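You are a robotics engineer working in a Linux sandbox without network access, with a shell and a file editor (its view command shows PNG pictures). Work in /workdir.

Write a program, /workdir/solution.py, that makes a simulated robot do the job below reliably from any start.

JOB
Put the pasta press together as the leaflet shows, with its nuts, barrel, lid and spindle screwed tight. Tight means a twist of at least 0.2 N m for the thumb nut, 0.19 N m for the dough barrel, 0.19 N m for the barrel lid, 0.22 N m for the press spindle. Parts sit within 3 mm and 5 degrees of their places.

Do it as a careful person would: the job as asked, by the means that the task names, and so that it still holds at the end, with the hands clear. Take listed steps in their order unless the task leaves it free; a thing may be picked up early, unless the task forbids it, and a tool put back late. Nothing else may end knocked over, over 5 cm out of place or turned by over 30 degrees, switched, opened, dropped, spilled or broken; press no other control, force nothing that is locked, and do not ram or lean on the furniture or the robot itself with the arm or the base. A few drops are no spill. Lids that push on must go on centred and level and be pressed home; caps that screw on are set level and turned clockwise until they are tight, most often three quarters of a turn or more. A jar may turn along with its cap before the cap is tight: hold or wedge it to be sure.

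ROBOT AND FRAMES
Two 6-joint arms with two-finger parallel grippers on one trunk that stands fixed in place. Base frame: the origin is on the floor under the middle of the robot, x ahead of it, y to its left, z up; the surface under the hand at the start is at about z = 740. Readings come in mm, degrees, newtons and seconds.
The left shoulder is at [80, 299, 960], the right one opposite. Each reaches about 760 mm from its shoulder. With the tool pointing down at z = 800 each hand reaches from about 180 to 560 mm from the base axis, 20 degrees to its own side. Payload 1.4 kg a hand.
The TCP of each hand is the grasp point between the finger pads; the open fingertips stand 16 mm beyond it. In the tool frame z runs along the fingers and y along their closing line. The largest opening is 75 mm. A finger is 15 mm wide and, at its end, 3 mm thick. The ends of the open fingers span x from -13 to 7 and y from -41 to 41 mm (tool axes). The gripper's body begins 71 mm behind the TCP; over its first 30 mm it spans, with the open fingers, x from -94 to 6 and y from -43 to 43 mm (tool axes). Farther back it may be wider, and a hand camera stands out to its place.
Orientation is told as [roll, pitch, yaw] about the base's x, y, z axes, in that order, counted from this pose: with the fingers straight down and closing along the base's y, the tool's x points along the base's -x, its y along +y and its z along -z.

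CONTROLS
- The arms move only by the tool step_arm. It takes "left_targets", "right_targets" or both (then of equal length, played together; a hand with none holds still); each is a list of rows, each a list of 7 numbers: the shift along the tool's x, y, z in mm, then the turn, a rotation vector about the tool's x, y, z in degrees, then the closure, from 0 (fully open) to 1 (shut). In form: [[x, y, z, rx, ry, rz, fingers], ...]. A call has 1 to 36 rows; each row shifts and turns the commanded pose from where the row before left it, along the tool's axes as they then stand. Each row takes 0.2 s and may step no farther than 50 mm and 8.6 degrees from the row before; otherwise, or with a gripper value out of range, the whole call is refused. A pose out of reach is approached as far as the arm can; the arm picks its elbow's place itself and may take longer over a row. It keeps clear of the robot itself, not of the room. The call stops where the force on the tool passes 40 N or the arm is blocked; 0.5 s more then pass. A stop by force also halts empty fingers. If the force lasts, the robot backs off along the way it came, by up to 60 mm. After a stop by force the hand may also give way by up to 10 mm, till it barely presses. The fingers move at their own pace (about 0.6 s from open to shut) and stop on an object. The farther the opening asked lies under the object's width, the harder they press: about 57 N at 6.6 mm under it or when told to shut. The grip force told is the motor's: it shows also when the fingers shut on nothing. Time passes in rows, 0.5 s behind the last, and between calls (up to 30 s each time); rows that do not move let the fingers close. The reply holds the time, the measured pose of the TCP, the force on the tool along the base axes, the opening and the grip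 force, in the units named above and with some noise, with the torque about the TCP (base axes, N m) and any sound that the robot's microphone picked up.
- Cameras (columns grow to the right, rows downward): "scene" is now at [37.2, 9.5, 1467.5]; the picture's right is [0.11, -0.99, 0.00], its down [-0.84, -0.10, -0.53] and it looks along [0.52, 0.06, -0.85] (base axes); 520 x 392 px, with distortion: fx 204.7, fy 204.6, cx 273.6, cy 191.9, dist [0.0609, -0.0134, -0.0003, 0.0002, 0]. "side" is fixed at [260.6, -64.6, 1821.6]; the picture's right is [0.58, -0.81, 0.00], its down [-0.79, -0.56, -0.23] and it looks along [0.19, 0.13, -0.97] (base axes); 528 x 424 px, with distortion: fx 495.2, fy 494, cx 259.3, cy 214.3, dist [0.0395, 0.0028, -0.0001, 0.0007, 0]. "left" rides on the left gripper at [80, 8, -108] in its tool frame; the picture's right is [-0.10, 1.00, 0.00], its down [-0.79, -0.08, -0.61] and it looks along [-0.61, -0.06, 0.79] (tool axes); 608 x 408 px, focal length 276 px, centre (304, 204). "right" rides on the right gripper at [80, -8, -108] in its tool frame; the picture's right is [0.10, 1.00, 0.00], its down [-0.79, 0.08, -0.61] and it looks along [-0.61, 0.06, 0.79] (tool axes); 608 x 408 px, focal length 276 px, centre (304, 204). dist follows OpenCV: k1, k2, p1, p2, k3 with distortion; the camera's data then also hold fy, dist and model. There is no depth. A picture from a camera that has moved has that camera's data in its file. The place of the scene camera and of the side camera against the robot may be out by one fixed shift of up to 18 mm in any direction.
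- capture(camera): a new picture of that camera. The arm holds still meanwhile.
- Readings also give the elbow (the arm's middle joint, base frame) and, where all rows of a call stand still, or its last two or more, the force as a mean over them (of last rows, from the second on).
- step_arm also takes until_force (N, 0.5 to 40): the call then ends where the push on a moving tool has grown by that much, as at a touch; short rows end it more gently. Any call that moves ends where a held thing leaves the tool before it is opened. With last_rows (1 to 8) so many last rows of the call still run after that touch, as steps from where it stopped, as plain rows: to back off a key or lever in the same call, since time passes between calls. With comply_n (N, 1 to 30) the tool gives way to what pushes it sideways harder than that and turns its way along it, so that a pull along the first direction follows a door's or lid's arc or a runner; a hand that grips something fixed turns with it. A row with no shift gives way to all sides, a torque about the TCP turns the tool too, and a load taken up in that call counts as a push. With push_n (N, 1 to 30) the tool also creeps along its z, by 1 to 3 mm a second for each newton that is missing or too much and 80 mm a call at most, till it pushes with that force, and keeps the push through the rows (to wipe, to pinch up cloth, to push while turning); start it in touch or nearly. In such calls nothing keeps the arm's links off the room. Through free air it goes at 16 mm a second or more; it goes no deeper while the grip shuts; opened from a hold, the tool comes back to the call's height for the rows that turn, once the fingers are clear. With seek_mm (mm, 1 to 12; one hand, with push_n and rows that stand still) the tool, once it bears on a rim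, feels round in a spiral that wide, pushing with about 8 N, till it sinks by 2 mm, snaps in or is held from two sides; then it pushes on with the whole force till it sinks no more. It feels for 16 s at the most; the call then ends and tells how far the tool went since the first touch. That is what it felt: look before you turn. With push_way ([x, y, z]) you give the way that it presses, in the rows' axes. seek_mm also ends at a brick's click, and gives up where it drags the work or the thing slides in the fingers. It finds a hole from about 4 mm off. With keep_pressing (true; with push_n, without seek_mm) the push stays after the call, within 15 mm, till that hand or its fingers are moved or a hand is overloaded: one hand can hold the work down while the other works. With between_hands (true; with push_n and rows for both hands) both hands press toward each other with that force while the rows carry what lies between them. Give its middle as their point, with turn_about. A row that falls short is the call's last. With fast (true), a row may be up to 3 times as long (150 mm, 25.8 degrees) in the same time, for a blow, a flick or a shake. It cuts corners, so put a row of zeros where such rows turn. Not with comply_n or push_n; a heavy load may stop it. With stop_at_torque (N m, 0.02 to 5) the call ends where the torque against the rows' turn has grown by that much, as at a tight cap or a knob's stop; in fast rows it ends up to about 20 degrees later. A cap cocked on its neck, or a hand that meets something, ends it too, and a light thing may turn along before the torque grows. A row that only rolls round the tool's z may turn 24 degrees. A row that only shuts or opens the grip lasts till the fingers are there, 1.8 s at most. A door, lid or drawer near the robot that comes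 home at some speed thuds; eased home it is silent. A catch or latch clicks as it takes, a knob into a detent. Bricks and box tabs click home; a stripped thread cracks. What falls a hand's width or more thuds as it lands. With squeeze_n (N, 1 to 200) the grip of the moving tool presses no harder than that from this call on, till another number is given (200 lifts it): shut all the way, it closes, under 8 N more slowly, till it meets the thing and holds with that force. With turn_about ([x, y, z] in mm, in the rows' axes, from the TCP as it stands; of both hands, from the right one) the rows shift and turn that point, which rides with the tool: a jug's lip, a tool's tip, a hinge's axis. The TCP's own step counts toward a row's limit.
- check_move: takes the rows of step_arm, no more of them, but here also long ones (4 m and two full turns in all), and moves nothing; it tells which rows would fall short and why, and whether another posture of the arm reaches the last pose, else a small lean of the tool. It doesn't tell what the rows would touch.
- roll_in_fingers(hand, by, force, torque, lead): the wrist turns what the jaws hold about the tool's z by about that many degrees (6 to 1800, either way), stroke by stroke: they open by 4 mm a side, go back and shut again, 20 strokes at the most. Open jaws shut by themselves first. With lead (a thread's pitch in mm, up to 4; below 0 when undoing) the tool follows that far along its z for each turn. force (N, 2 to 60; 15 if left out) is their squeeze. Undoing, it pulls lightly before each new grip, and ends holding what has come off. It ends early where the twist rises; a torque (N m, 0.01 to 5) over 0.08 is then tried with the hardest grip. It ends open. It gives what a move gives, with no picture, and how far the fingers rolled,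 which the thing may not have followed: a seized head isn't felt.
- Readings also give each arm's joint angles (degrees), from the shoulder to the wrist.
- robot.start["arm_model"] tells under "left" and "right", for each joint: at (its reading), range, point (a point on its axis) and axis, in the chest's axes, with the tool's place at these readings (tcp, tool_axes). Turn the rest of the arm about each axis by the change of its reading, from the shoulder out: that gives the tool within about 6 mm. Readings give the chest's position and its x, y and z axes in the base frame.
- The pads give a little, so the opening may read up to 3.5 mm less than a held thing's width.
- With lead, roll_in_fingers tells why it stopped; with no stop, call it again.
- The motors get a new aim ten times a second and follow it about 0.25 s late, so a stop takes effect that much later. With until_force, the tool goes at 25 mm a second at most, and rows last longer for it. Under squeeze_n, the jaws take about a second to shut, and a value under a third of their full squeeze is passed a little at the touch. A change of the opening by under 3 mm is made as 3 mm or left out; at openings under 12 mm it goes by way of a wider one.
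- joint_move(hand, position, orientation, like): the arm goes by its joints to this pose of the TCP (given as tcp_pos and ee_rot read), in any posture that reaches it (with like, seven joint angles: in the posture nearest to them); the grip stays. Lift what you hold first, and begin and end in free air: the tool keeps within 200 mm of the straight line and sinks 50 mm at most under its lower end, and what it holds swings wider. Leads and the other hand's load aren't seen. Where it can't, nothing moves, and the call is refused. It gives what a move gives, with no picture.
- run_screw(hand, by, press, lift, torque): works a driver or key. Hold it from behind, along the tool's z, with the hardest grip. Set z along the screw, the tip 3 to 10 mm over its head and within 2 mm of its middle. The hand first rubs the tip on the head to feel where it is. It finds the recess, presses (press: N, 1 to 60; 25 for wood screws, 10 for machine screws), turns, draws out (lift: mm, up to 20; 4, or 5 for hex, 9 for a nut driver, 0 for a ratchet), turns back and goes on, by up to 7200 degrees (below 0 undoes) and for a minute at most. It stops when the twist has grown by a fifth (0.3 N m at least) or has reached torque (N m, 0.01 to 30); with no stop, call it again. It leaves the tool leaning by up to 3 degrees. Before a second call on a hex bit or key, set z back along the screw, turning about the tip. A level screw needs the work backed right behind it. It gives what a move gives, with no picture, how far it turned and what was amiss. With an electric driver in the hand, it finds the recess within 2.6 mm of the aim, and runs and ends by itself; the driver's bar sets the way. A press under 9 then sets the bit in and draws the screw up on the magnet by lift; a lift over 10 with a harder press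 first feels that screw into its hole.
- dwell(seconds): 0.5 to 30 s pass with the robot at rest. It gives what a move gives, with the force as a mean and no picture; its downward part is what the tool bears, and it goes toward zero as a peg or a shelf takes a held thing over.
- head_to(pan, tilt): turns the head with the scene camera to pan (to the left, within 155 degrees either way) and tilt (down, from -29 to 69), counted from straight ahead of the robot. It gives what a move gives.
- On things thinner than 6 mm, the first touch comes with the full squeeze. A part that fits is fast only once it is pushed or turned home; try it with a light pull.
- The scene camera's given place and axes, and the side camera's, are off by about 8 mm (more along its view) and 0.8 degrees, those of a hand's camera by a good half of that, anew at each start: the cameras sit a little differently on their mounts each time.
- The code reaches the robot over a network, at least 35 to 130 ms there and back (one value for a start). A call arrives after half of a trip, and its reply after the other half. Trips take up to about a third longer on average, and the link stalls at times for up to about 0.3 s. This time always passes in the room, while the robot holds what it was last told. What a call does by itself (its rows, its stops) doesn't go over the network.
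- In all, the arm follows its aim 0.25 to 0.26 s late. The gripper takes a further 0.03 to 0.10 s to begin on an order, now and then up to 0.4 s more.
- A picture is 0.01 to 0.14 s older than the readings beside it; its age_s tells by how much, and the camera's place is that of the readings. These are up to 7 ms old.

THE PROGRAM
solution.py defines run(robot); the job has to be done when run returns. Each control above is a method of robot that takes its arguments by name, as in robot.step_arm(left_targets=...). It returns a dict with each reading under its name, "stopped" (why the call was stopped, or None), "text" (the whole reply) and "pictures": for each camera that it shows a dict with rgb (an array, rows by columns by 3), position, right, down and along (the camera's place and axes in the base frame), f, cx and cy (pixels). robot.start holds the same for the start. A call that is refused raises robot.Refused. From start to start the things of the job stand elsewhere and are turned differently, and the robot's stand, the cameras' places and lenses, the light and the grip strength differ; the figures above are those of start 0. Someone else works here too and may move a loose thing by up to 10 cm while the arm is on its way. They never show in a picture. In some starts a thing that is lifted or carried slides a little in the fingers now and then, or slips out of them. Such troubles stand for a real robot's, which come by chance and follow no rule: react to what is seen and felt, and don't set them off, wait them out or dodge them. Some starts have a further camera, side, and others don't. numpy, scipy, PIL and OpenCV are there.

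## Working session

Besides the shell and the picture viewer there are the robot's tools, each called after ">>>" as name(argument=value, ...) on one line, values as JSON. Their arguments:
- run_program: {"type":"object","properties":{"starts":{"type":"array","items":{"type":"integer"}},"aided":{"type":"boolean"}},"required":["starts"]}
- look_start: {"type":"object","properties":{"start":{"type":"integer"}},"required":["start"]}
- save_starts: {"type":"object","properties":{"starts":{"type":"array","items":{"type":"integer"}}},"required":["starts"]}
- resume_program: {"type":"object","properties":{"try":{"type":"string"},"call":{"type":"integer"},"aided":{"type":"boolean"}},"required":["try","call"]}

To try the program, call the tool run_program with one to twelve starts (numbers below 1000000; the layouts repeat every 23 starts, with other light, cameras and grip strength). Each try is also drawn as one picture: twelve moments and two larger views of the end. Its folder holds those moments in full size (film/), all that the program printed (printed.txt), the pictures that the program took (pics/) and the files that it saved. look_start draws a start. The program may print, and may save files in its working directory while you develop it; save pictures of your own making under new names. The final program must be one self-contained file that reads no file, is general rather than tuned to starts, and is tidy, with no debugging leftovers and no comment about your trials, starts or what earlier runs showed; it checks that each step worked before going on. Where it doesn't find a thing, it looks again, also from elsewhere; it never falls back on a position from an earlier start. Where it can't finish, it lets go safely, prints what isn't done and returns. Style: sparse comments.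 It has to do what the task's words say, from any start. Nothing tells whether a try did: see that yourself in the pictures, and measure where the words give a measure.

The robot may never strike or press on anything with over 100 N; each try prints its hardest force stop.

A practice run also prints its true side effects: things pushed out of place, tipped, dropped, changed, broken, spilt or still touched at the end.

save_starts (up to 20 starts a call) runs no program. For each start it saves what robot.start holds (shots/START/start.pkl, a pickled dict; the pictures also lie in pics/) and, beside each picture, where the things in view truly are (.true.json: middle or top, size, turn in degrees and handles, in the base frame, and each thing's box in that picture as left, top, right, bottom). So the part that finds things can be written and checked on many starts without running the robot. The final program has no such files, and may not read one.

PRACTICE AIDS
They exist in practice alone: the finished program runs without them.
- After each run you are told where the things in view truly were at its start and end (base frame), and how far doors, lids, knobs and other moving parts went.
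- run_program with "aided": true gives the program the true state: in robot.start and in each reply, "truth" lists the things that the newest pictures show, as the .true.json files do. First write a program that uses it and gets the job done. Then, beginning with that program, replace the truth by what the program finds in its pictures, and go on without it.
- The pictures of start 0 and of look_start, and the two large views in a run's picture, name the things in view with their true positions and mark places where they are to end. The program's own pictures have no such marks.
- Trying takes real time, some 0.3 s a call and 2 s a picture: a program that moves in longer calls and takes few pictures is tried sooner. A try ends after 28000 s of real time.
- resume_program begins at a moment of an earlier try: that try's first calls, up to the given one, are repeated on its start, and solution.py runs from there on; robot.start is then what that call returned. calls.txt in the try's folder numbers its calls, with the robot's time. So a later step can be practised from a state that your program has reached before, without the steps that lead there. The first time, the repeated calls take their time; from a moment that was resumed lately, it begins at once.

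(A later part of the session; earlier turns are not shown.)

```bash
cd /workdir; sed -n 1,470p solution.py
```

```text
"""Assembles the pasta press with the two arms, guided by the hand cameras. Units: mm, degrees."""
from collections import namedtuple
from functools import cache
from itertools import islice, product

import cv2
import numpy as np
from numpy.linalg import norm
from scipy.optimize import least_squares
from scipy.spatial.transform import Rotation

TABLE = 740.0
SIDES = {"left": 1, "right": -1}
UP = np.array([0.0, 0.0, 1.0])


class Setback(Exception):
    """A step did not work."""


# ---------------------------------------------------------------- frames

def turn(vector):
    return cv2.Rodrigues(np.radians(np.asarray(vector, float)))[0]


def turn_of(R):
    return Rotation.from_matrix(R).as_rotvec(degrees=True)


def rx(angle):
    c, s = np.cos(np.radians(angle)), np.sin(np.radians(angle))
    return np.array([[1, 0, 0], [0, c, -s], [0, s, c]])


def ry(angle):
    c, s = np.cos(np.radians(angle)), np.sin(np.radians(angle))
    return np.array([[c, 0, s], [0, 1, 0], [-s, 0, c]])


def rz(angle):
    c, s = np.cos(np.radians(angle)), np.sin(np.radians(angle))
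    return np.array([[c, -s, 0], [s, c, 0], [0, 0, 1]])


def frame(R=np.eye(3), p=(0, 0, 0)):
    T = np.eye(4)
    T[:3, :3], T[:3, 3] = R, p
    return T


def shift(*p):
    return frame(p=p)


def nudge(six):
    return frame(turn(six[3:]), six[:3])


def inv(T):
    return frame(T[:3, :3].T, -T[:3, :3].T @ T[:3, 3])


def apply(T, points):
    return np.asarray(points, float) @ T[:3, :3].T + T[:3, 3]


def cross(a, b):
    return np.array([a[1] * b[2] - a[2] * b[1], a[2] * b[0] - a[0] * b[2], a[0] * b[1] - a[1] * b[0]])


def heading(v):
    return np.degrees(np.arctan2(v[1], v[0]))


def lean(T):
    return np.degrees(np.arccos(np.clip(T[2, 2], -1, 1)))


def toppled(T):
    return lean(T) > 45


def wrap(angle, period=360):
    return (angle + period / 2) % period - period / 2


@cache
def circle(radius, count, phase=0):
    a = np.radians(phase + 360 * np.arange(count) / count)
    return radius * np.c_[np.cos(a), np.sin(a)]


# ---------------------------------------------------------------- arm kinematics

DOWN = np.diag([-1.0, 1.0, -1.0])
UPPER, FORE, WRIST, HAND = 264.0, np.array([-60.0, 0, 245]), 74.0, np.array([44.0, 0, 166.3])
BEND = np.degrees(np.arctan2(-FORE[0], FORE[2]))
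LOWEST, HIGHEST = np.array([-120, -85, BEND + 12, -86, -86, -116]), np.array([120, 115, 170, 86, 86, 116])


def shoulder(side):
    return np.array([60.0, 300.0 * side, 960.0])


def pointing(yaw, tilt=0):
    """Tool axes with the fingers down, leaning forward by tilt, and turned by yaw."""
    return rz(yaw) @ ry(-tilt) @ DOWN


def links(side, q):
    """The elbow, the two wrist joints and the tool's frame at joint angles q."""
    R = rz(q[0])
    elbow = shoulder(side) + R @ (ry(q[1]) @ [0, 0, UPPER] + [20, 0, 0])
    R = R @ ry(q[1] + q[2])
    first = elbow + R @ FORE
    R = R @ ry(q[3])
    second = first + R[:, 2] * WRIST
    R = R @ rx(q[4]) @ rz(q[5])
    return elbow, first, second, frame(R, second + R @ HAND)


def forward(side, q):
    return links(side, q)[3]


def inverse(side, T):
    """Joint angles for a tool frame, or None beyond the arm's length."""
    w = T[:3, 3] - T[:3, :3] @ HAND - shoulder(side)
    swing = heading(w)
    M = rz(-swing) @ T[:3, :3]
    pitch = np.degrees(np.arctan2(M[0, 2], M[2, 2])) % 360
    aside = -np.degrees(np.arcsin(np.clip(M[1, 2], -1, 1)))
    roll = heading(((ry(pitch) @ rx(aside)).T @ M)[:, 0])
    out = np.hypot(w[0], w[1]) - 20 - WRIST * np.sin(np.radians(pitch))
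    up = w[2] - WRIST * np.cos(np.radians(pitch))
    fore = norm(FORE)
    c = (out ** 2 + up ** 2 - UPPER ** 2 - fore ** 2) / (2 * UPPER * fore)
    if abs(c) > 1:
        return None
    fold = np.arccos(c)
    upper = np.degrees(np.arctan2(out, up) - np.arctan2(fore * np.sin(fold), UPPER + fore * c))
    elbow = np.degrees(fold) + BEND
    return np.array([swing, upper, elbow, pitch - upper - elbow, aside, roll])


def spare(q):
    """How many degrees q keeps from the joint limits."""
    return -99.0 if q is None else min((q - LOWEST).min(), (HIGHEST - q).min())


# An arm's errors: joint offsets, sag, backlash, shoulder place, camera mount and a local rest.
OFFSET, SAG, PLAY, STAND, MOUNT, REST = (slice(0, 6), slice(6, 9), slice(9, 15), slice(15, 21),
                                         slice(21, 27), slice(27, 33))
ERROR_MEAN = np.r_[np.zeros(6), .5, 1.2, 4, .18, .08, .03, .1, .15, .1, 0, 0, 0, 0, -.5, np.zeros(13)]
ERROR_SPREAD = np.r_[.4, .7, .9, 3, 2, 3, .5, 1.2, 3, .06, .06, .05, .2, .08, .25, 10, 6, 5, .3, .5, .3,
                     4, 4, 6, .35, .35, .35, .6, .6, .5, .13, .13, .13]


def levers(q):
    """The arm's weight about its three level joints."""
    own = np.sin(np.radians([q[1], q[1] + q[2] - BEND, q[1] + q[2] + q[3]])) * [.79, .4, .11]
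    return np.cumsum(own[::-1])[::-1]


def true_tool(side, q, lag, errors, rest=1.0):
    """Where the tool truly is when the joints read q and trail their command by lag."""
    q = q + errors[OFFSET] + errors[PLAY] * np.clip(lag / [.4, 1, 1, 1, .6, 1], -1, 1)
    q[1:4] += errors[SAG] * levers(q)
    stand = shift(*shoulder(side)) @ nudge(errors[STAND]) @ shift(*-shoulder(side))
    return stand @ forward(side, q) @ nudge(rest * errors[REST])


def mount(side, errors):
    return frame(rz(90 + 5.6 * side) @ rx(-37.75), [79.9, 7.8 * side, -107.7]) @ nudge(errors[MOUNT])


# ---------------------------------------------------------------- the parts

class Shape:
    """Edges and bulk of a part in its own frame, whose origin is the middle of its foot."""

    def __init__(self, edges, tubes=(), patches=(), period=0):
        self.edges = edges
        self.tubes = tubes      # x, y, inner radius, outer radius, foot, top
        self.patches = patches  # colour, inner radius, outer radius, z
        self.period = period    # the turn after which it looks the same; 0 if round
        self.radius = max((np.hypot(t[0], t[1]) + t[3] for t in tubes), default=0)
        self.core = self.radius if self.radius > 80 else min(self.radius, 33)
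        self.height = max((t[5] for t in tubes), default=0)


# Edges. One that often does not show is faint: its absence counts for little.
Ring = namedtuple("Ring", "radius z sure x y axes half", defaults=[1, 0, 0, np.eye(3), 181])
Bar = namedtuple("Bar", "a b radius sure", defaults=[0, 1])
FAINT = .25


def post(radius, foot, top, sure=1, x=0, y=0):
    return Bar((x, y, foot), (x, y, top), radius, sure)


RODS = circle(66, 3, 90)
HOLES = circle(12.5, 6)
DISC = Shape([Ring(81.6, 11.2), Ring(81.7, 1)], [(0, 0, 0, 81.6, 0, 11.2)], [("red", 40, 78, 12)])
SHAPES = {
    "base": Shape(DISC.edges + [e for x, y in RODS for e in (Ring(3.5, 95, 1, x, y), post(4, 14, 93, 1, x, y))],
                  DISC.tubes + [(x, y, 0, 3.7, 0, 95) for x, y in RODS], DISC.patches, 120),
    "dish": Shape([Ring(49.8, 26), Ring(46.3, 26, FAINT), Ring(45.9, 5.4)],
                  [(0, 0, 46.2, 49.8, 21, 26), (0, 0, 0, 31, 0, 9), (0, 0, 43, 46.2, 6, 21), (0, 0, 0, 45, 6, 9)],
                  [("white", 0, 44, 26)]),
    "leg": Shape([Ring(10.9, 60), Ring(4.5, 60), Ring(10.9, 0), Ring(4.5, 0), post(10.9, 0, 60)],
                 [(0, 0, 0, 10.9, 0, 60)], [("wood", 6, 10, 60), ("dark", 0, 3, 60)]),
    "plate": Shape([Ring(22.7, 17.3), Ring(24.8, 17.3)]
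                   + [e for (x, y), R in zip(RODS, (rz(90), rz(210), rz(330))) for e in (
                       Ring(4.75, 7.8, 1, x, y), Ring(12.9, 7.8, 1, x, y, R, 125), Ring(34, 7.7, 1, 0, 0, R @ rz(180), 41),
                       Bar(R @ [36, 10, 7.8], R @ [57, 10, 7.8]), Bar(R @ [36, -10, 7.8], R @ [57, -10, 7.8]))],
                   [(0, 0, 22.7, 24.8, 0, 17.3), (0, 0, 19, 34, 0, 7.7)]
                   + [(k * x, k * y, 0, r, 0, 7.8) for x, y in RODS for k, r in ((1, 12.9), (.66, 10))],
                   [("steel", 24, 32, 10)], 120),
    "nut": Shape([Ring(13.3, 14), Ring(4.2, 13.8), Ring(13.5, 4.1), Ring(8.9, 0), Ring(4.2, 0), post(13.7, 4, 14, FAINT)],
                 [(0, 0, 0, 13.3, 4, 14), (0, 0, 0, 8.7, 0, 4)], [("brass", 6, 12, 14), ("dark", 0, 2.5, 14)]),
    "die": Shape([Ring(21, 17.5), Ring(21.5, 0), post(21.7, 0, 17, FAINT)]
                 + [Ring(4, z, 1, x, y) for z, holes in ((17.5, HOLES), (0, HOLES[1:])) for x, y in holes],
                 [(0, 0, 0, 21.5, 0, 17.5)], [("brass", 17, 20, 18), ("brass", 0, 7, 18), ("spotted", 11, 14, 18)], 60),
    "barrel": Shape([Ring(22.7, 77), Ring(24.8, 77), Ring(28.7, 67.4, FAINT), Ring(28.6, 0, FAINT), Ring(26, 0, FAINT),
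                     post(29, 0, 68, FAINT), post(25.3, 68, 77, FAINT)],
                    [(0, 0, 22.7, 25, 8, 77), (0, 0, 25, 28.7, 0, 67.4)],
                    [("steel", 23, 26, 77), ("dark", 0, 19, 77)]),
    "piston": Shape([Ring(21.8, 19.3), Ring(22, 0), Ring(6, 40.3, FAINT), post(7, 20, 40), post(22, 0, 19)],
                    [(0, 0, 0, 21.8, 0, 19.3), (0, 0, 0, 6.5, 0, 40.3)], [("white", 0, 19, 20)]),
    "lid": Shape([Ring(29, 16), Ring(28.9, 0), Ring(5.5, 21), Ring(12, 21.2, FAINT), Ring(11.9, 16.4, FAINT),
                  Ring(25.5, 0, FAINT), post(29, 0, 16)],
                 [(0, 0, 0, 29, 0, 16), (0, 0, 0, 12, 0, 21)], [("red", 8, 26, 16)]),
    "spindle": Shape([Ring(11.7, 55), Ring(13.4, 35.2, FAINT), Ring(9, 27.3, FAINT), Ring(4.2, .8, FAINT),
                      post(13.4, 36, 54, FAINT), post(8.9, 28, 36, FAINT), post(4.6, 1, 28)]
                     + [Bar((13 * s, 0, 45), (32 * s, 0, 45), 6) for s in (1, -1)]
                     + [Ring(5.9, 45, FAINT, 31.7 * s, 0, ry(90)) for s in (1, -1)],
                     [(0, 0, 0, 4.3, 0, 28), (0, 0, 0, 9, 27.3, 36), (0, 0, 0, 13.2, 35.2, 53), (0, 0, 0, 11.7, 53, 55)]
                     + [(x, 0, 0, 5.5, 40, 50) for x in (-26.5, -17, 17, 26.5)], [("steel", 0, 10, 55)], 180),
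    "holder": Shape([Ring(5.7, 30), Ring(27.6, 28.5), Ring(27.6, 0)], [(0, 0, 0, 27.6, 0, 28.5)],
                    [("wood", 9, 25, 30), ("dark", 0, 3.5, 30)]),
}

# How far from upright each part can come to rest after a fall.
TIPS = dict(leg=(90,), nut=(90, 180), die=(90, 180), barrel=(90, 180), piston=(90, 126, 180), lid=(90, 180),
            spindle=(90,))


def resting(shape, xy, yaw=0, tip=0, floor=TABLE):
    """The frame of a part that rests with its middle over xy, its top tipped toward the heading yaw."""
    R = rz(yaw) @ ry(tip) @ rz(90 * (tip > 0))
    lowest = min(z * R[2, 2] - outer * norm(R[:2, 2]) for *_, outer, foot, top in shape.tubes for z in (foot, top))
    return frame(R, [*(xy - R[:2, 2] * shape.height / 2), floor - lowest])


def moved(edge, T):
    if isinstance(edge, Bar):
        return edge._replace(a=apply(T, edge.a), b=apply(T, edge.b))
    x, y, z = apply(T, [edge.x, edge.y, edge.z])
    return edge._replace(x=x, y=y, z=z, axes=T[:3, :3] @ edge.axes)


def tubes_at(shape, T):
    """The bulk of a shape at T, as upright tubes."""
    if toppled(T):
        middle = apply(T, UP * shape.height / 2)
        return [(*middle[:2], 0, np.hypot(shape.radius, shape.height / 2), TABLE, 2 * middle[2] - TABLE + 5)]
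    return [(*apply(T, [x, y, 0])[:2], inner, outer, T[2, 3] + foot, T[2, 3] + top)
            for x, y, inner, outer, foot, top in shape.tubes]


# A finger's corners in the tool frame; y counts outward from its pad.
FINGER = np.array([[8.2, 0, 11.4], [7.3, 2.4, 13.3], [5, 1.7, 16.5], [-2.1, 0, 16.5], [-4, 2, 16.5], [-17.9, 0, -2],
                   [-47.8, 0, -48], [8.5, 0, -64], [8.9, 6.4, -16], [9.1, 21.8, -53], [8, 23.5, -64]])


def finger_edges(gap):
    ends = [(FINGER[1], FINGER[8]), (FINGER[8], FINGER[9]), (FINGER[0], FINGER[1])]
    if gap > 60:
        ends += [(FINGER[3], FINGER[5]), (FINGER[5], FINGER[6])]
    return Shape([Bar(*(np.array(pair) + [0, gap / 2, 0]) * [1, s, 1]) for pair in ends for s in (1, -1)])


def hidden(points, eye, tubes, skin=.35):
    """Which points the tubes hide from the eye."""
    out = np.zeros(len(points), bool)
    d = eye - points
    dz = np.where(abs(d[:, 2]) < 1e-6, 1e-6, d[:, 2])
    a = (d[:, :2] ** 2).sum(1) + 1e-9
    for x, y, inner, outer, foot, top in tubes:
        p = points[:, :2] - [x, y]
        t0, t1 = (foot + skin - points[:, 2]) / dz, (top - skin - points[:, 2]) / dz
        b, c = (p * d[:, :2]).sum(1), (p ** 2).sum(1)
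        root = np.sqrt(np.maximum(b * b - a * (c - (outer - skin) ** 2), 0))
        enter = np.maximum(np.maximum(np.minimum(t0, t1), (-b - root) / a), 0)
        leave = np.minimum(np.minimum(np.maximum(t0, t1), (root - b) / a), 1)
        hit = enter < leave
        if inner:
            far = np.maximum(c + 2 * b * enter + a * enter ** 2, c + 2 * b * leave + a * leave ** 2)
            hit &= far > (inner + skin) ** 2
        out |= hit
    return out


def trace(edge, eye, step):
    """Points about a step apart on an edge as seen from the eye, and its directions there."""
    if isinstance(edge, Ring):
        spokes = circle(1, int(np.clip(6.3 * edge.radius / step, 10, 90)))
        spokes = spokes[abs(heading(spokes.T)) < edge.half]
        return edge.radius * spokes @ edge.axes.T[:2] + [edge.x, edge.y, edge.z], spokes[:, ::-1] * [-1, 1] @ edge.axes.T[:2]
    a, way = np.array(edge.a, float), np.subtract(edge.b, edge.a)
    axis = way / norm(way)
    off = eye - a - axis * ((eye - a) @ axis)
    if norm(off) < 1.5 * edge.radius + 1:
        return np.zeros((2, 0, 3))
    count = np.clip(norm(way) * norm(off) / norm(eye - a) / step, 2, 20)
    along, c = a + np.linspace(0, 1, int(count) + 2)[1:-1, None] * way, edge.radius / norm(off)
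    points = np.vstack([along + c * (c * off + s * np.sqrt(1 - c * c) * cross(axis, off)) for s in (1, -1)[:1 + (c > 0)]])
    return points, np.tile(axis, (len(points), 1))


def outline(shape, eye, step):
    """The points of a shape's edges that the eye sees, their directions, and how sure they are to show."""
    points, ways = zip(*(trace(edge, eye, step) for edge in shape.edges))
    sure = np.repeat([edge.sure for edge in shape.edges], [len(p) for p in points])
    points, ways = np.concatenate(points), np.concatenate(ways)
    shown = ~hidden(points, eye, shape.tubes)
    return points[shown], ways[shown], sure[shown]


# ---------------------------------------------------------------- pictures

MAP_CORNER, MAP_SIZE, CELL = np.array([110.0, -690.0]), (375, 640), 2.0
SCATTER = np.random.default_rng(0).normal(size=(1200, 6))


def ramp(value, low, high):
    return np.clip((value - low) / (high - low), 0, 1)


def graded(fits, sure):
    """The mean of how well each point of an outline fits; faint points count where they show."""
    return fits.sum(-1) / np.maximum(fits, sure).sum(-1)


class Picture:
    """A hand camera's picture with the readings of its arm."""

    def __init__(self, shot, side, q, lag, gap):
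        self.side, self.q, self.lag, self.gap = side, q, lag, gap
        self.f, self.centre = shot["f"], np.array([shot["cx"], shot["cy"]]) - .5
        self.image = cv2.GaussianBlur(np.float32(shot["rgb"][:300]), (0, 0), .7)  # below lies the gripper
        dx, dy = (cv2.Sobel(self.image, -1, i, 1 - i, scale=1 / 8) for i in (1, 0))
        self.slopes = np.dstack([(dx * dx).sum(2), (dx * dy).sum(2), (dy * dy).sum(2)])
        self.camera = self.on_tool = self.clear = self.maps = None

    def prepare(self, camera, on_tool):
        self.camera, self.on_tool = camera, on_tool
        fingers = np.zeros(self.image.shape[:2], np.uint8)
        for s in (1, -1):
            corners = self.pixels(apply(inv(on_tool), (FINGER + [0, self.gap / 2, 0]) * [1, s, 1]))
            for part in (corners[:9], corners[6:]):
                cv2.fillConvexPoly(fingers, cv2.convexHull(np.round(part).astype(np.int32)), 1)
        self.clear = 1 - cv2.dilate(fingers, np.ones((7, 7), np.uint8))
        self.clear[-3:] = self.clear[:3] = self.clear[:, :3] = self.clear[:, -3:] = 0

    def colour(self, name):
        """How much each pixel is of that colour, from 0 to 255, judged against the table's."""
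        if self.maps is None:
            log = np.log(self.image + 8)
            tones = np.dstack([log[..., 0] - log[..., 1], log[..., 2] - log[..., 1], log[..., 1]])
            wooden = (tones[..., 0] - tones[..., 1] > .22) & (tones[..., 1] < -.1) & (self.clear > 0)
            a, b, light = cv2.split(tones - np.median(tones[wooden] if wooden.any() else tones[0], 0))
            grey = ramp(b - a, .2, .4)
            maps = dict(red=ramp(a, .15, .35), steel=grey * ramp(light, -1.3, -.9), white=grey * ramp(light, -.2, .05),
                        brass=ramp(-b - 1.4 * a, .12, .25), dark=ramp(-light, .2, .55),
                        spotted=ramp(cv2.morphologyEx(light, cv2.MORPH_BLACKHAT, np.ones((15, 15))), .2, .5),
                        wood=ramp(-np.hypot(a, b), -.2, -.1) * ramp(light, -.6, -.35))
            maps["spotted"] = cv2.dilate(maps["spotted"], np.ones((3, 3)))
            self.maps = {key: np.uint8(255 * value) for key, value in maps.items()}
        return self.maps[name]

    def from_above(self, image, z):
        """The picture laid on the level plane at height z, in the cells of the table's map."""
        back = inv(self.camera) @ shift(*MAP_CORNER, z) @ np.diag([CELL, CELL, 1, 1])
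        K = np.array([[self.f, 0, self.centre[0]], [0, self.f, self.centre[1]], [0, 0, 1]])
        flat = cv2.warpPerspective(image, K @ back[:3, [1, 0, 3]], MAP_SIZE[::-1],
                                   flags=cv2.INTER_LINEAR | cv2.WARP_INVERSE_MAP)
        depth = back[2, 0] * np.arange(MAP_SIZE[0])[:, None] + back[2, 1] * np.arange(MAP_SIZE[1]) + back[2, 3]
        return np.float32(flat) * ((depth > 30) & (depth < 600))

    def pixels(self, X):
        return X[..., :2] / np.maximum(X[..., 2:], 1) * self.f + self.centre

    def on_plane(self, pixel, z):
        ray = self.camera[:3, :3] @ np.r_[(pixel - self.centre) / self.f, 1]
        return self.camera[:3, 3] + ray * (z - self.camera[2, 3]) / min(ray[2], -1e-3)

    @staticmethod
    def sample(image, u):
        if not u.size:
            return np.zeros(u.shape[:-1] + image.shape[2:], image.dtype)
        grid = np.clip(u, -999, 9999).astype(np.float32).reshape(-1, u.shape[-2], 2)
        return cv2.remap(image, grid, None, cv2.INTER_LINEAR).reshape(u.shape[:-1] + image.shape[2:])

    def visible(self, X, blockers):
        shown = (X[:, 2] > 30) & (self.sample(self.clear, self.pixels(X)) > 0)
        for shape, A in blockers:
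            back = inv(A)
            shown &= ~hidden(apply(back, X), back[:3, 3], shape.tubes)
        return shown

    def edges(self, shape, A, blockers=None):
        """The visible outline of a shape at A: camera points, pixels, pixel normals and sureness."""
        points, ways, sure = outline(shape, inv(A)[:3, 3], 3 * norm(A[:3, 3]) / self.f)
        X, ways = apply(A, points), ways @ A[:3, :3].T
        if blockers is not None:
            shown = self.visible(X, blockers)
            X, ways, sure = X[shown], ways[shown], sure[shown]
        u = self.pixels(X)
        t = self.pixels(X + .1 * ways) - u
        return X, u, np.c_[-t[:, 1], t[:, 0]] / (norm(t, axis=1, keepdims=True) + 1e-9), sure

    def support(self, u, n):
        """How well the picture's edges follow each point of an outline, up to 1; u may be a stack of outlines."""
        s = self.sample(self.slopes, u)
        across = s[..., 0] * n[:, 0] ** 2 + 2 * s[..., 1] * n[:, 0] * n[:, 1] + s[..., 2] * n[:, 1] ** 2
        total = s[..., 0] + s[..., 2]
        return (2 * across - total) / (total + 1e-3) * np.sqrt(total) / (np.sqrt(total) + 8)

    def best_shift(self, u, n, sure, spread):
        """The shift of an outline, within the covariance spread, that fits best, and its support."""
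        reach = int(min(3 * np.sqrt(spread.diagonal().max()), 45)) + 1
        grid = np.mgrid[-reach:reach + 1, -reach:reach + 1].reshape(2, -1).T
        far = (grid @ np.linalg.inv(spread) * grid).sum(1)
        grid, far = grid[far <= 10], far[far <= 10]
        thin = slice(None, None, 1 + len(u) * len(grid) // 300000)
        scores = graded(self.support(u[thin] + grid[:, None], n[thin]), sure[thin])
        best = np.argmax(scores - .008 * far)
        return grid[best], scores[best]

    def best_twist(self, u, n, rates, spread):
        """The change of pose, within the covariance spread, that lays an outline best on the picture's edges."""
        thin = slice(None, None, 1 + len(u) // 100)
        u, n, rates = u[thin], n[thin], rates[thin]
        profiles = self.support(u + np.arange(-14, 14.1, .5)[:, None, None] * n, n)
        profiles -= .5 * cv2.blur(profiles, (1, 9))
        values, axes = np.linalg.eigh(spread)
        root, draws = axes * np.sqrt(np.maximum(values, 0)), np.zeros((1, 6))
        for width in (1.3, .6, .3, .15):
            draws = draws[np.arange(len(SCATTER)) % len(draws)] + width * SCATTER
            index = np.clip(np.round(2 * draws @ (rates @ root).T + 28), 0, 56).astype(int)
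            scores = profiles[index, np.arange(len(u))].mean(1) - .002 * (draws ** 2).sum(1)
            draws = draws[np.argsort(-scores)[:int(30 * width)]]
        return root @ draws[0]

    def edge_offsets(self, u, n, width):
        """How far along its normal the nearest strong edge lies from each point, and how clear it is."""
        steps = np.arange(-np.ceil(2.2 * width) - 1.5, np.ceil(2.2 * width) + 1.6, .5)
        colours = self.sample(self.image, u[:, None] + steps[None, :, None] * n[:, None])
        slope = norm(colours[:, 2:] - colours[:, :-2], axis=2)
        peak = (slope[:, 1:-1] >= slope[:, :-2]) & (slope[:, 1:-1] >= slope[:, 2:])
        i, j = np.arange(len(u)), (np.sqrt(slope[:, 1:-1]) * peak * np.exp(-.5 * (steps[2:-2] / width) ** 2)).argmax(1)
        a, b, c = slope[i, j], slope[i, j + 1], slope[i, j + 2]
        offsets = steps[j + 2] + .25 * np.clip((a - c) / np.minimum(a - 2 * b + c, -1e-3), -1, 1)
        return offsets, np.clip((b - 2.5) / (2 + colours.mean((1, 2)) / 13), 0, 1) * peak[i, j]


class Thing:
```

```bash
cd /workdir/runs; for d in 048_start2*; do cmp $d/solution.py ../solution.py; echo "$d $(ls $d/film | tr '\n' ' ' | cut -c1-150)"; done | head -3; ls 048_start213/pics | tail -8
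```

```text
048_start212 00_0s.png 01_39s.png 02_108s.png 03_151s.png 04_208s.png 05_294s.png 06_458s.png 07_634s.png 08_842s.png 09_984s.png 10_1151s.png 11_1301s.png 
048_start213 00_0s.png 01_38s.png 02_106s.png 03_153s.png 04_212s.png 05_310s.png 06_481s.png 07_667s.png 08_878s.png 09_1026s.png 10_1201s.png 11_1361s.png 
048_start214 00_0s.png 01_38s.png 02_102s.png 03_146s.png 04_211s.png 05_299s.png 06_468s.png 07_646s.png 08_845s.png 09_989s.png 10_1157s.png 11_1317s.png 
776_right.json
776_right.png
788_right.json
788_right.png
798_right.json
798_right.png
806_right.json
806_right.png
```

```bash
cd /workdir; sed -n 1505,1845p solution.py
```

```text
# ---------------------------------------------------------------- looking, taking and putting

# Poses from which the left hand looks over the table: x, y, z, yaw, tilt. The right hand mirrors them.
SURVEY = [(290, 380, 1000, 5, 0), (400, 400, 980, -70, 12), (440, 400, 990, 15, 12), (530, 280, 990, 0, 28),
          (470, 110, 990, -10, 24), (400, 120, 970, 45, 10), (270, 170, 1000, 10, 0), (330, 150, 1000, -35, 0),
          (280, 110, 990, -80, 0)]
PARK = (230, 500, 1000, 45, 0)
FLOORS = dict(base=(12, 95), dish=(20,), plate=(82,), barrel=(159,))  # where a falling part may land on the press
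GAZE = np.array([-.61, 0, .79])  # where the camera looks, past the TCP


def station(side, x, y, z, yaw, tilt):
    return frame(pointing(side * yaw, tilt), [x, side * y, z])


def seen(thing, least=.5):
    return (thing.match or 0) >= least


class Hands(Rig):
    def __init__(self, robot):
        super().__init__(robot)
        self.free = self.active = self.busy = None
        self.rounds = self.hauls = 0

    def use(self, arm):
        """Parks the other arm."""
        if arm is not self.active:
            if self.active:
                self.active.travel(station(self.active.side, *PARK))
            self.active = arm
            arm.sync()

    def look(self, arm, turned=None):
        """Takes a picture and learns from it; one thing in it may have been turned."""
        pic = arm.look()
        if turned and turned.shape.period and turned.kind != "base":
            self.world.find_heading(pic, turned)
        self.world.observe(pic)
        for thing in self.world.things:
            if thing.match is not None:
                thing.misses = 0 if seen(thing) else thing.misses + 1
        return pic

    def survey(self):
        """Pictures of the whole table, each time from other places."""
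        change, pics = np.array([-15, 20, 0, 12, 3]) * (0, 1, -1)[self.rounds % 3], []
        self.rounds += 1
        for arm in self.arms:
            self.use(arm)
            arm.opening = 75
            for pose in SURVEY + [PARK]:
                arm.travel(station(arm.side, *(pose + change)))
                pics.append(arm.look() if self.free is None else self.look(arm))
        return pics

    def pick_out(self, pics):
        """Finds upright things whose places are not known."""
        world = self.world
        missing = [t for t in world.things if not t.known]
        locate(world, pics, 2)
        found = [t for t in missing if t.known]
        for pic in pics if found else ():
            world.observe(pic)
        world.strangers = [s for s in world.strangers if all(gaps_to(world, t, np.array(s[:2])) > 30 for t in found)]

    def views(self, point, distance, low=0, turned=None):
        """Pictures of a point from several sides, some of them from lower down."""
        arm = min(self.arms, key=lambda arm: reach(arm.side, point[:2]) - 90 * (arm is self.active))
        for aside, tilt in ((0, 0), (-40, low), (40, low), (80, 0), (-80, 0), (0, -20), (-50, -15), (50, -15)):
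            R = pointing(heading(point - shoulder(arm.side)) + aside, tilt)
            T = frame(R, point - distance * R @ GAZE)
            if reach(arm.side, T[:2, 3]) > 215:
                q = arm.near(T)
                if clearance(arm.balls(q, self.world.tool(arm.side, q, np.zeros(6)), 75), obstacles(self.world)) > 12:
                    self.use(arm)
                    arm.opening = 75
                    arm.travel(T)
                    yield self.look(arm, turned)

    def inspect(self, thing):
        """Measures anew how a part sits on the press; tells whether it is seen there."""
        top, matches = apply(self.world.pose(thing), UP * thing.shape.height), []
        self.world.loosen(thing, [1, 1, 3, 2, 2, 4 * (thing.shape.period > 0)])
        for _ in islice(self.views(top, 60 + .5 * (TABLE + 160 - top[2]), 20, thing), 5):
            if thing.match is not None:
                matches.append(thing.match)
            if len(matches) > 1 and not .45 < np.mean(matches) < .7:
                break
        return bool(matches) and np.mean(matches) > .62

    def examine(self, thing, T):
        """Looks closely at a place; tells whether the part is there, and notes how it rests."""
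        world, matches = self.world, []
        world.lay(thing, T, 0)
        pics = list(islice(self.views(T[:3, 3] + 12 * UP, 60 + thing.shape.height, 22), 3))
        thing.known = False
        if pics:
            world.lay(thing, T if T[2, 3] > TABLE + 1 else best_pose(world, pics, thing, T[:2, 3]), 2.5)
        for pic in pics * 2:
            world.observe(pic)
            if thing.match is not None:
                matches.append(thing.match)
        thing.known = bool(matches) and np.mean(matches) > .62
        return thing.known

    def spot(self, thing, pics, fell_on_press, tried):
        """Looks for a thing in these pictures, and examines the likeliest places not yet tried."""
        world = self.world
        if thing.kind == "base":
            self.pick_out(pics)
            return thing.known
        floors = [TABLE + z for kind, heights in FLOORS.items() for z in heights
                  if fell_on_press and (kind == "base" or world.one(kind).fitted)]
        upright = sorted((c for z in [TABLE] + floors for c in candidates(world, pics, thing, 2, z)), key=best_first)
        odd = unexplained(world, pics, self.free)
        places = [T for score, T in upright if score > .27][:2] + [resting(thing.shape, xy) for _, xy in odd]
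        for T in islice((T for T in places if all(norm(T[:3, 3] - p) > 12 for p in tried)), 2 + len(pics) // 6):
            tried.append(T[:3, 3])
            if self.examine(thing, T):
                return True
        return False

    def refind(self, thing):
        """Looks for a thing round where it was, then all over the table."""
        last, pics, tried = np.r_[self.world.pose(thing)[:2, 3], TABLE], [], []
        over_press = gaps_to(self.world, self.world.one("base"), last[:2]) < 40
        thing.known = False
        for pic in islice(self.views(last, 285), 4):
            pics.append(pic)
            if len(pics) > 1 and self.spot(thing, pics, over_press, tried):
                return
        if not self.spot(thing, self.survey(), True, tried):
            raise Setback(f"the {thing.kind} was not found")

    def sight(self, arm, thing, spread=0):
        """Looks at a thing from where the arm stands."""
        self.world.loosen(thing, [spread, spread, 0, 0, 0, spread * (thing.shape.period > 0)])
        self.look(arm, spread and thing)
        if not seen(thing):
            raise Setback(f"the {thing.kind} is not where it was")

    def check_table(self):
        """A part that has been moved may now stand in the hand's way."""
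        if gone := strays(self.world):
            raise Setback(f"the {gone[0].kind} is no longer seen on the table")

    def come_to(self, arm, thing, grip, foot=(0, 0, 0), far=55):
        """Brings the open fingers round a thing."""
        def goal():
            T = self.world.pose(thing)
            turned = wrap(heading(T[:, 0]) - planned, 180) if thing.kind == "spindle" and not toppled(T) else 0
            return tool_on(T @ shift(*foot), grip._replace(yaw=grip.yaw + turned))

        planned = heading(self.world.pose(thing)[:, 0])
        self.check_table()
        self.use(arm)
        self.busy, arm.taken_by, arm.opening = thing, grip, grip.hold.opening
        arm.travel(backed(goal(), far))
        self.sight(arm, thing, 2)
        arm.glide(backed(goal(), far / 2))
        self.sight(arm, thing)
        self.check_table()
        arm.settle(backed(goal(), far / 2), PINCH, across=3, along=6, twist=5, tilt=2.5, tries=4)
        arm.glide(goal(), step=8)
        arm.settle(goal(), PINCH, across=2, along=2.5, twist=4, tilt=1.5, tries=4)
        self.sight(arm, thing)
        arm.settle(goal(), PINCH, across=1.2, along=1.5, twist=4)
        if norm(apply(arm.tool(), PINCH) - apply(goal(), PINCH)) > 9:
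            raise Setback(f"the fingers do not get to the {thing.kind}")

    def take(self, move):
        world, arm, thing, grip = self.world, move.arm, move.thing, move.take
        self.come_to(arm, thing, grip)
        L = inv(arm.tool()) @ world.pose(thing)
        arm.grip(0)
        if not arm.grips():
            raise Setback(f"the {thing.kind} is not between the fingers")
        spot = grip.hold.pinch * UP - 46.9 * grip.hold.wall * inv(L)[:3, 1] * [1, 1, 0]
        L = shift(0, -apply(L, spot)[1], 0) @ L
        world.place(thing, L, [2, 1, 1.5, 3, 2, 2] if grip.hold.wall else [.7, .6, .5, 1.5, 1.2, 1.5], arm.side)
        arm.held = thing
        arm.follow([arm.near(raised(arm.tool(), by)) for by in (8, 20, 35)])
        self.check_hold(arm)

    def check_hold(self, arm):
        """Makes sure that the thing is still held, and finds where it lies in the fingers."""
        world, thing = self.world, arm.held
        if not arm.grips(6):
            raise Setback(f"the {thing.kind} slipped out")
        world.loosen(thing, [.3, .1, .3, .3, .8, .3])
        pic = self.look(arm)
        for size in (1, 2.5):
            if not seen(thing, .87 if size == 1 else .7):
                world.reconsider(pic, thing, size * np.array([1.5, .2, 2.5, .6, 3, 1.2]))
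        if not seen(thing):
            raise Setback(f"the {thing.kind} is not seen in the fingers")

    def carrying(self, move, target):
        """The tool's frame that has the held thing at the target."""
        L = self.world.local(move.thing)
        yaw = heading((grip_frame(UP, move.put) @ L)[:, 0])
        if move.thing.kind == "plate":
            yaw += wrap(heading(target[:, 0]) - yaw, 120)
        return upended(target) @ frame(rz(yaw)) @ inv(L)

    def let_go(self, arm):
        """Opens the fingers; returns the thing's last frame."""
        thing, arm.held = arm.held, None
        T = arm.tool() @ self.world.local(thing)
        self.world.lay(thing, T, 1.5)
        arm.relax()
        arm.grip(min(arm.taken_by.hold.width + 16, 75))
        return T

    def withdraw(self, arm, by=65):
        start = arm.tool()
        arm.follow([arm.near(backed(start, k)) for k in np.linspace(0, by, int(by / 12) + 1)[1:]])

    def set_down(self, move):
        arm, thing = move.arm, move.thing
        arm.travel(raised(self.carrying(move, move.target), 25))
        self.check_hold(arm)
        goal = raised(self.carrying(move, move.target), 5)
        arm.glide(goal, step=8)
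        arm.settle(goal, self.world.local(thing)[:3, 3], across=6, along=3, twist=15)
        arm.dip((arm.tool() @ self.world.local(thing))[2, 3] - move.target[2, 3] + 2)
        self.let_go(arm)
        self.withdraw(arm)
        self.sight(arm, thing)

    def plan_aside(self, arm, thing, holds, sides=(), way=None):
        """A move to a bare spot that this arm and the arms on these sides reach."""
        T = arm.tool() @ self.world.local(thing) if thing is arm.held else self.world.pose(thing)
        best = NO_MOVE
        for rank, spot in enumerate(spare_spots(self.world, self.free, thing, T[:2, 3], {arm.side, *sides}, way)[:20:4]):
            move = plan_move(arm, thing, [resting(thing.shape, spot, heading(T[:, 0]))], holds)
            cost = move.cost + .2 * rank + sum(max(reach(side, spot) - 430, 0) / 30 for side in sides)
            if cost < best.cost:
                best = move._replace(cost=cost)
            if best.cost < 2 + .4 * rank:
                break
        return best

    def set_aside(self, thing, sides=(), way=None):
        """Moves a thing to a bare spot or, if it is hemmed in, one of its neighbours."""
        xy = self.world.pose(thing)[:2, 3]
        near = [t for t in loose_things(self.world)
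                if t.kind in PARTS and t is not thing and gaps_to(self.world, t, xy) < thing.shape.radius + 90]
        for part in [thing] + sorted(near, key=lambda t: gaps_to(self.world, t, xy)):
            move = cheapest(self.plan_aside(arm, part, list(plan_takes(arm, part, TILTS)), sides, way) for arm in self.arms)
            if move.cost < np.inf:
                self.take(move)
                self.set_down(move)
                return
        raise Setback(f"there is no way to move the {thing.kind}")

    def stand_up(self, thing):
        """Sets a toppled part upright, in several moves if need be."""
        world = self.world
        for _ in range(4):
            if toppled(T := world.pose(thing)):
                spots = {arm: spare_spots(world, self.free, thing, T[:2, 3], [arm.side])[:24:8] for arm in self.arms}
                move = cheapest(plan_righting(arm, thing, spots[arm]) for arm in self.arms)
                if move.cost == np.inf:
                    break
                self.take(move)
                self.set_down(move)
                if not toppled(T := world.pose(thing)) and not self.examine(thing, T):
                    raise Setback(f"the {thing.kind} is not where it was put")
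        if toppled(world.pose(thing)):
            raise Setback(f"there is no way to stand the {thing.kind} up")

    def free_hand(self):
        """Sets down what the working hand holds and draws it back."""
        arm = self.active
        thing = arm.held
        arm.sync()
        if thing and arm.grips(8) and abs(arm.taken_by.tilt) <= TILTS[-1]:
            move = self.plan_aside(arm, thing, [[(0, arm.taken_by)]])
            if move.cost < np.inf:
                self.set_down(move)
                return
        if thing and arm.grips(8):
            arm.glide(raised(arm.tool(), TABLE - part_balls(thing.shape, arm.tool() @ self.world.local(thing))[:, 2].min()))
        if thing:
            self.let_go(arm)
        elif not arm.opening:
            arm.grip(min(arm.gap + 18, 75))
        if arm.tool()[2, 3] < 985:
            self.withdraw(arm, 75)

    def haul(self, site):
        """Pulls the base toward the site by one of its rods."""
        world, base = self.world, self.world.one("base")
        cost, arm, grip, way = plan_haul(self.arms, site)
        if cost == np.inf:
            raise Setback("no rod of the base can be reached")
        foot = apply(inv(world.pose(base)), way[0])
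        self.come_to(arm, base, grip, foot, 62)
        arm.grip(0)
        if not arm.grips():
            raise Setback("the rod is not between the fingers")
        goal, start, lag = grip_frame(way[-1], grip), arm.tool(), np.zeros(6)
        for q in arm.line(start, goal, 18) + [arm.near(goal)] * 4:
            if (goal - arm.tool())[:2, 3] @ (goal - start)[:2, 3] < 5 * norm((goal - start)[:2, 3]):
                break
            if arm.send(np.linspace(arm.aim, q + lag, 4)[1:]):
                break
            lag = np.clip(arm.aim - arm.q, -15, 15)
        arm.relax()
        B = world.pose(base)
        world.stand(base, B[:2, 3] + apply(arm.tool(), PINCH)[:2] - way[0, :2], heading(B[:, 0]), 0)
        arm.grip(30)
        self.withdraw(arm, 80)
        self.refind(base)

    def bring_base(self):
        """Clears a way for the base and pulls it to where both arms can work over it."""
        world, base, site = self.world, self.world.one("base"), None
        for _ in range(14):
            middle = world.pose(base)[:2, 3]
            near, far = sorted(reach(side, middle) for side in (1, -1))
            there = middle[0] > 255 and 300 < near < 378 + 3 * max(self.hauls - 4, 0) and far < 405 + 15 * self.hauls
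            if site is None and not there:
                site = plan_site(world, self.free)
            way = middle[None] if there else corridor(world, site)
            blockers = [t for t in in_the_way(world, way, margin_at_end=16 if there else 24) if t.kind in PARTS]
            if blockers:
                self.set_aside(min(blockers, key=lambda t: world.pose(t)[0, 3]), way=way)
            elif there:
                return
            else:
                self.hauls += 1
                self.haul(site)
        raise Setback("the base does not come to its site")


# ---------------------------------------------------------------- the job

ORDER = ["dish"] + ["leg"] * 3 + ["plate"] + ["nut"] * 3 + ["die", "barrel", "piston", "lid", "spindle"]
```

```bash
cd /workdir; sed -n 1845,2170p solution.py
```

```text
ORDER = ["dish"] + ["leg"] * 3 + ["plate"] + ["nut"] * 3 + ["die", "barrel", "piston", "lid", "spindle"]
TIGHT = .65  # N m as read, with up to a third of it lost in the wrist's friction


class Job(Hands):
    def seat(self, kind, rod):
        """The frame of a part that is in its place."""
        world = self.world
        T = world.pose(world.one("base")) @ shift(*(RODS[rod] if kind in ("leg", "nut") else (0, 0)), PARTS[kind].seat)
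        under = dict(die="plate", barrel="plate", piston="barrel", lid="barrel", spindle="lid").get(kind)
        if under:
            T[:2, 3] = world.pose(world.one(under))[:2, 3]
        return T

    def within(self, thing, height):
        """Whether a part stands upright in its place, or up to some height over it."""
        T = self.world.pose(thing)
        off = T[:3, 3] - self.seat(thing.kind, thing.rod)[:3, 3]
        return norm(off[:2]) < 2.8 and -3 < off[2] < height + 2.3 and lean(T) < 4.5

    def fix(self, thing, yaw=0, height=0):
        """Notes that a part is on the press."""
        base = self.world.one("base")
        T = frame(rz(yaw), self.seat(thing.kind, thing.rod)[:3, 3] + height * UP)
        self.world.place(thing, inv(self.world.pose(base)) @ T, [.4, .4, .5, .2, .2, 3 * (thing.shape.period > 0)], base)

    def plan(self, things):
        """The easiest move of one of these like parts to a place that is free."""
        kind, moves = things[0].kind, []
        rods = sorted(set(range(World.COUNTS[kind])) - {t.rod for t in self.world.all(kind) if t.fitted})
        seats = [self.seat(kind, rod) for rod in rods]
        for arm, thing in product(self.arms, things):
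            move = plan_move(arm, thing, seats, plan_takes(arm, thing, TILTS[:1] if kind in TURNED_IN else TILTS))
            moves.append(move._replace(cost=move.cost + .3 * (arm is not self.active)))
        move = min(moves, key=lambda m: (m.cost, self.world.pose(m.thing)[0, 3]))
        move.thing.rod = next(rod for rod, seat in zip(rods, seats) if seat is move.target)
        return move

    def over(self, move, height):
        """The tool's frame that has the held part's foot at a height over the mouth of its place."""
        thing, part = move.thing, PARTS[move.thing.kind]
        return self.carrying(move, raised(self.seat(thing.kind, thing.rod), part.mouth - part.seat + height))

    def foot(self, arm):
        """Where the held part's foot is, seen from the mouth of its place."""
        thing, part = arm.held, PARTS[arm.held.kind]
        mouth = self.seat(thing.kind, thing.rod)[:3, 3] + UP * (part.mouth - part.seat)
        return (arm.tool() @ self.world.local(thing))[:3, 3] - mouth

    def entered(self, arm):
        *off, height = self.foot(arm)
        return norm(off) < 12 and height < (-3.5 if arm.held.kind in TURNED_IN else -7.5)

    def check_both(self, arm):
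        """Makes sure of the held part and of the press under it."""
        base = self.world.one("base")
        self.check_hold(arm)
        if base.match is not None and base.match < .35:
            raise Setback("the base is not where it was")

    def line_up(self, move, offset):
        arm, thing = move.arm, move.thing
        for count in range(4):
            self.check_both(arm)
            q = arm.q
            if arm.settle(shift(*offset, 0) @ self.over(move, 0), self.world.local(thing)[:3, 3], across=.9, along=2.5,
                          twist=.7 if thing.kind == "plate" else 12, dip=5) and (count or q is arm.q):
                return

    def enter(self, move):
        """Lowers the held part into the mouth of its place; if it lands on the rim, tries round about."""
        world, arm, thing = self.world, move.arm, move.thing
        arm.travel(self.over(move, 22))
        world.loosen(world.one("base"), [.5, .5, 0, 0, 0, .3])
        self.check_both(arm)
        for offset in [(0, 0), (0, 0), *circle(2, 6)[[0, 3, 1, 4, 2, 5]]]:
            arm.glide(self.over(move, 6), step=8)
            self.line_up(move, offset)
            arm.dip(self.foot(arm)[2] + 8)
            if thing.kind == "dish":
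                return
            roll = arm.q[5]
            if thing.kind in TURNED_IN:
                self.stroke(arm, thing, self.over(move, -11), 16)
                self.check_hold(arm)
            elif self.foot(arm)[2] > -8:
                arm.dip(12)
            if self.entered(arm):
                return
            if thing.kind in TURNED_IN:
                arm.follow(arm.arc(arm.tool(), self.seat(thing.kind, thing.rod)[:3, 3], roll - arm.q[5], 16), fast=True)
                arm.glide(raised(arm.tool(), 10))
        raise Setback(f"the {thing.kind} does not go in")

    def slide_home(self, move):
        arm, part = move.arm, PARTS[move.thing.kind]
        while (depth := -self.foot(arm)[2]) < part.guided - 3:
            arm.glide(self.over(move, -min(depth + 20, part.guided)), step=7)
            if -self.foot(arm)[2] < depth + 2:
                break
        if part.guided == part.mouth - part.seat:
            arm.dip(np.clip(self.foot(arm)[2] + part.guided + 3, 2, 12))

    def insert(self, things):
        """Takes one of these like parts and sets it in its place, or on its thread."""
        move = self.plan(things)
        for _ in range(3):
            if move.cost < (4.5 if move.thing.kind in TURNED_IN else 8):
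                break
            self.set_aside(move.thing, [min((1, -1), key=lambda side: reach(side, move.target[:2, 3]))])
            move = self.plan([move.thing])
        arm, thing = move.arm, move.thing
        if move.cost == np.inf:
            raise Setback(f"there is no way to put the {thing.kind} in")
        self.take(move)
        self.enter(move)
        height = THREADS[thing.kind].length if thing.kind in THREADS else 0
        if thing.kind in TURNED_IN:
            arm.held = None
            self.fix(thing, 0, height - 1)
        else:
            self.slide_home(move)
            self.fix(thing, heading(self.let_go(arm)[:, 0]), height)
            self.withdraw(arm, 40 if height else 65)
        return thing

    def stroke(self, arm, thing, start, step):
        """Grips a part and turns it as far as the wrist goes; tells whether it got tight."""
        axis = self.seat(thing.kind, thing.rod)[:3, 3]
        out = heading(axis - shoulder(arm.side))
        for _ in range(4):
            left = wrap(heading(-arm.tool()[:, 0]) - out) + THREADS[thing.kind].sweep
            start = spun(start, axis, wrap(heading(-start[:, 0]) - heading(-arm.tool()[:, 0])))
            stopped = left > 4 and arm.follow(arm.arc(start, axis, left, step), opening=0 if arm.opening else None,
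                                              fast=True, stop_at_torque=.25 + step / 80)
            if left > 4 and not arm.grips():
                raise Setback(f"the fingers missed the {thing.kind}")
            if not stopped:
                return arm.moment[2] > TIGHT
            if self.tighten(arm, axis):
                return True
        return False

    @staticmethod
    def tighten(arm, axis):
        """Turns on in small steps; tells whether the twist rose well over what is asked."""
        start = arm.tool()
        for angle in range(3, 36, 2):
            if arm.q[5] > HIGHEST[5] - 8:
                break
            arm.follow([arm.near(spun(start, axis, angle))])
            if arm.moment[2] > TIGHT:
                return True
            if arm.moment[2] < .27 and angle > 6:
                break
        return False

    def first_grip(self, arm, thing):
        """The grip with which a stroke begins; on the spindle, the fingers lie beside the handle."""
        T = self.world.pose(thing)
        out = heading(T[:3, 3] - shoulder(arm.side))
        aside = wrap(heading(T[:, 0]) - out - 14, 180) + 14 if thing.kind == "spindle" else THREADS[thing.kind].sweep
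        return Grip(out + aside, 0, HOLDS[thing.kind][0])

    def come_over(self, thing):
        """Brings the upright fingers round a part that sits on its thread."""
        def room(arm):
            foot = self.world.pose(thing)[:3, 3]
            grip = Grip(heading(foot - shoulder(arm.side)), 0, HOLDS[thing.kind][0])
            return min(spare(arm.joints(grip_frame(foot, grip))), 6) + (arm is self.active)

        self.sight(self.active, thing, .5)
        arm = max(self.arms, key=room)
        self.come_to(arm, thing, self.first_grip(arm, thing), far=36)

    def screw(self, thing):
        """Turns a part that sits on its thread, stroke by stroke, till it is tight."""
        world, kind, thread, hold = self.world, thing.kind, THREADS[thing.kind], HOLDS[thing.kind][0]
        if self.active.opening:
            self.come_over(thing)
        arm, seat, bias = self.active, self.seat(kind, thing.rod)[:3, 3], np.zeros(3)
        out, advance = heading(seat - shoulder(arm.side)), thread.pitch * thread.sweep / 180

        def height():
            return world.pose(thing)[2, 3] - seat[2]

        def start():
            return grip_frame(seat + height() * UP, self.first_grip(arm, thing))

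        for count in range(int(thread.length / advance) + 8):
            if not arm.opening:
                end = shift(*bias) @ start()
                back = wrap(heading(-arm.tool()[:, 0]) - out) - wrap(heading(-end[:, 0]) - out)
                first = raised(spun(end, seat, -back), thread.lift)
                path = arm.arc(first, seat, back, 16)
                if thread.lift:
                    path = [arm.near(first)] * 2 + path + [path[-1], arm.near(end)]
                arm.follow(path, opening=hold.opening, fast=True)
                bias = np.clip(bias - .6 * (arm.tool() - start())[:3, 3], -6, 6)
                if count % 4 == 0:
                    world.loosen(thing, [0, 0, 1.5, 0, 0, 0])
                    self.look(arm, thing)
                arm.settle(start(), PINCH, across=3.5, along=2.5, twist=8, tilt=2.5, tries=4)
            ahead = heading(world.pose(thing)[:, 0]) - heading(arm.tool()[:, 0])
            tight = self.stroke(arm, thing, start(), 16 if height() > (1.6 if count else 4.5) else 8)
            self.fix(thing, heading(arm.tool()[:, 0]) + ahead, 0 if tight else max(height() - advance, 0))
            if tight:
                arm.relax()
                arm.grip(hold.opening)
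                self.withdraw(arm, 50)
                return
        raise Setback(f"the {kind} does not get tight")

    def put_in(self, kind):
        """Puts the next part of a kind in its place, from wherever it is, and checks that it sits."""
        world = self.world
        if not any(leg.fitted for leg in world.all("leg")):
            self.bring_base()
        things = [t for t in world.all(kind) if not t.fitted]
        thing = next((t for t in things if t.parent), None)
        if not (thing and self.within(thing, THREADS[kind].length + 3 if kind in THREADS else 0)):
            thing = self.insert([thing] if thing else things)
        if kind in THREADS:
            self.screw(thing)
            world.loosen(world.one("base"), [.7, .7, 0, 0, 0, 2])
        world.loosen(thing, [.7, .7, 2, 1.5, 1.5, 0])
        self.look(self.active, thing)
        if not (seen(thing, .62) and self.within(thing, 0) or self.inspect(thing) and self.within(thing, 0)):
            raise Setback(f"the {kind} does not sit right")
        if kind not in ("plate", "dish"):
            self.fix(thing, heading(world.pose(thing)[:, 0]))
        thing.fitted = True

    def refind(self, thing):
        """A part that was last near its place is first looked for there."""
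        if thing.kind in ORDER:
            T = self.world.pose(thing)
            off = T[:3, 3] - self.seat(thing.kind, thing.rod)[:3, 3]
            if norm(off[:2]) < 15:
                length = THREADS[thing.kind].length if thing.kind in THREADS else 0
                self.fix(thing, heading(T[:, 0]), np.clip(off[2], 0, length) if thing.parent else length)
                if self.inspect(thing):
                    return
        super().refind(thing)

    def free_hand(self):
        """A part that is already in the mouth of its place is left there."""
        arm = self.active
        if arm.held and self.entered(arm):
            arm.sync()
            self.let_go(arm)
        super().free_hand()

    def recover(self, thorough):
        """Frees the hand, finds the press, the part in work and moved parts again, and stands up what has toppled."""
        world, base = self.world, self.world.one("base")
        self.free_hand()
        if self.busy:
            middle = np.r_[world.pose(base)[:2, 3], TABLE + 50]
            if not (base.known and any(seen(base, .55) for _ in islice(self.views(middle, 190), 2))):
                self.refind(base)
            if self.busy is not base and not self.busy.fitted:
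                self.refind(self.busy)
            if thorough:
                self.survey()
        for thing in strays(world):
            thing.patience *= 2
            self.refind(thing)
        for thing in loose_things(world):
            self.stand_up(thing)

    def find_all(self):
        world, pics = self.world, self.survey()
        if self.free is None:
            calibrate(world, pics)
            if world.one("base").known:
                self.free = free_table(world, pics)
        else:
            self.pick_out(pics)
        missing = {t.kind for t in world.things if not t.known and t.kind in HOLDS}
        if missing:
            raise Setback("not found: " + ", ".join(sorted(missing)))

    def persist(self, step, *arguments):
        """Does a step, and anew after a setback."""
        for attempt in range(9):
            try:
                if attempt:
                    self.recover(attempt % 3 == 0)
                return step(*arguments)
            except Setback as setback:
                print("Setback:", setback)
        raise Setback("too many setbacks")

    def assemble(self):
        for arm in self.arms:
            arm.sync()
            arm.follow([inverse(arm.side, station(arm.side, *PARK))])
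        self.persist(self.find_all)
        self.persist(self.bring_base)
        for kind in ORDER:
            self.persist(self.put_in, kind)

    def retire(self):
        """Leaves the hands empty and clear."""
        for _ in range(3):
            try:
                if self.active:
                    self.free_hand()
                    self.active.travel(station(self.active.side, *PARK))
                return
            except Setback as setback:
                print("Setback:", setback)


def run(robot):
    job = Job(robot)
    try:
        job.assemble()
    except Setback as setback:
        print("Stopping:", setback)
    finally:
        job.retire()
        left = [t.kind for t in job.world.things if t.kind in ORDER and not t.fitted]
        print("Not done: " + ", ".join(left) if left else "The pasta press is put together.")
```

```bash
cd /workdir/runs; python - <<'E'
import glob, cv2, numpy as np
ims=[]
for d in sorted(glob.glob('048_start2*')):
    f=sorted(glob.glob(d+'/pics/*_right.png')+glob.glob(d+'/pics/*_left.png'), key=lambda s:int(s.split('/')[-1].split('_')[0]))
    im=cv2.imread(f[-1])[:330,100:520].copy()
    cv2.putText(im,d[-3:],(5,20),0,.7,(0,255,255),2)
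    ims.append(im)
cv2.imwrite('/tmp/ends.png',np.vstack([np.hstack(ims[i:i+4]) for i in (0,4,8)]))
E
```

```text
(no output)
```

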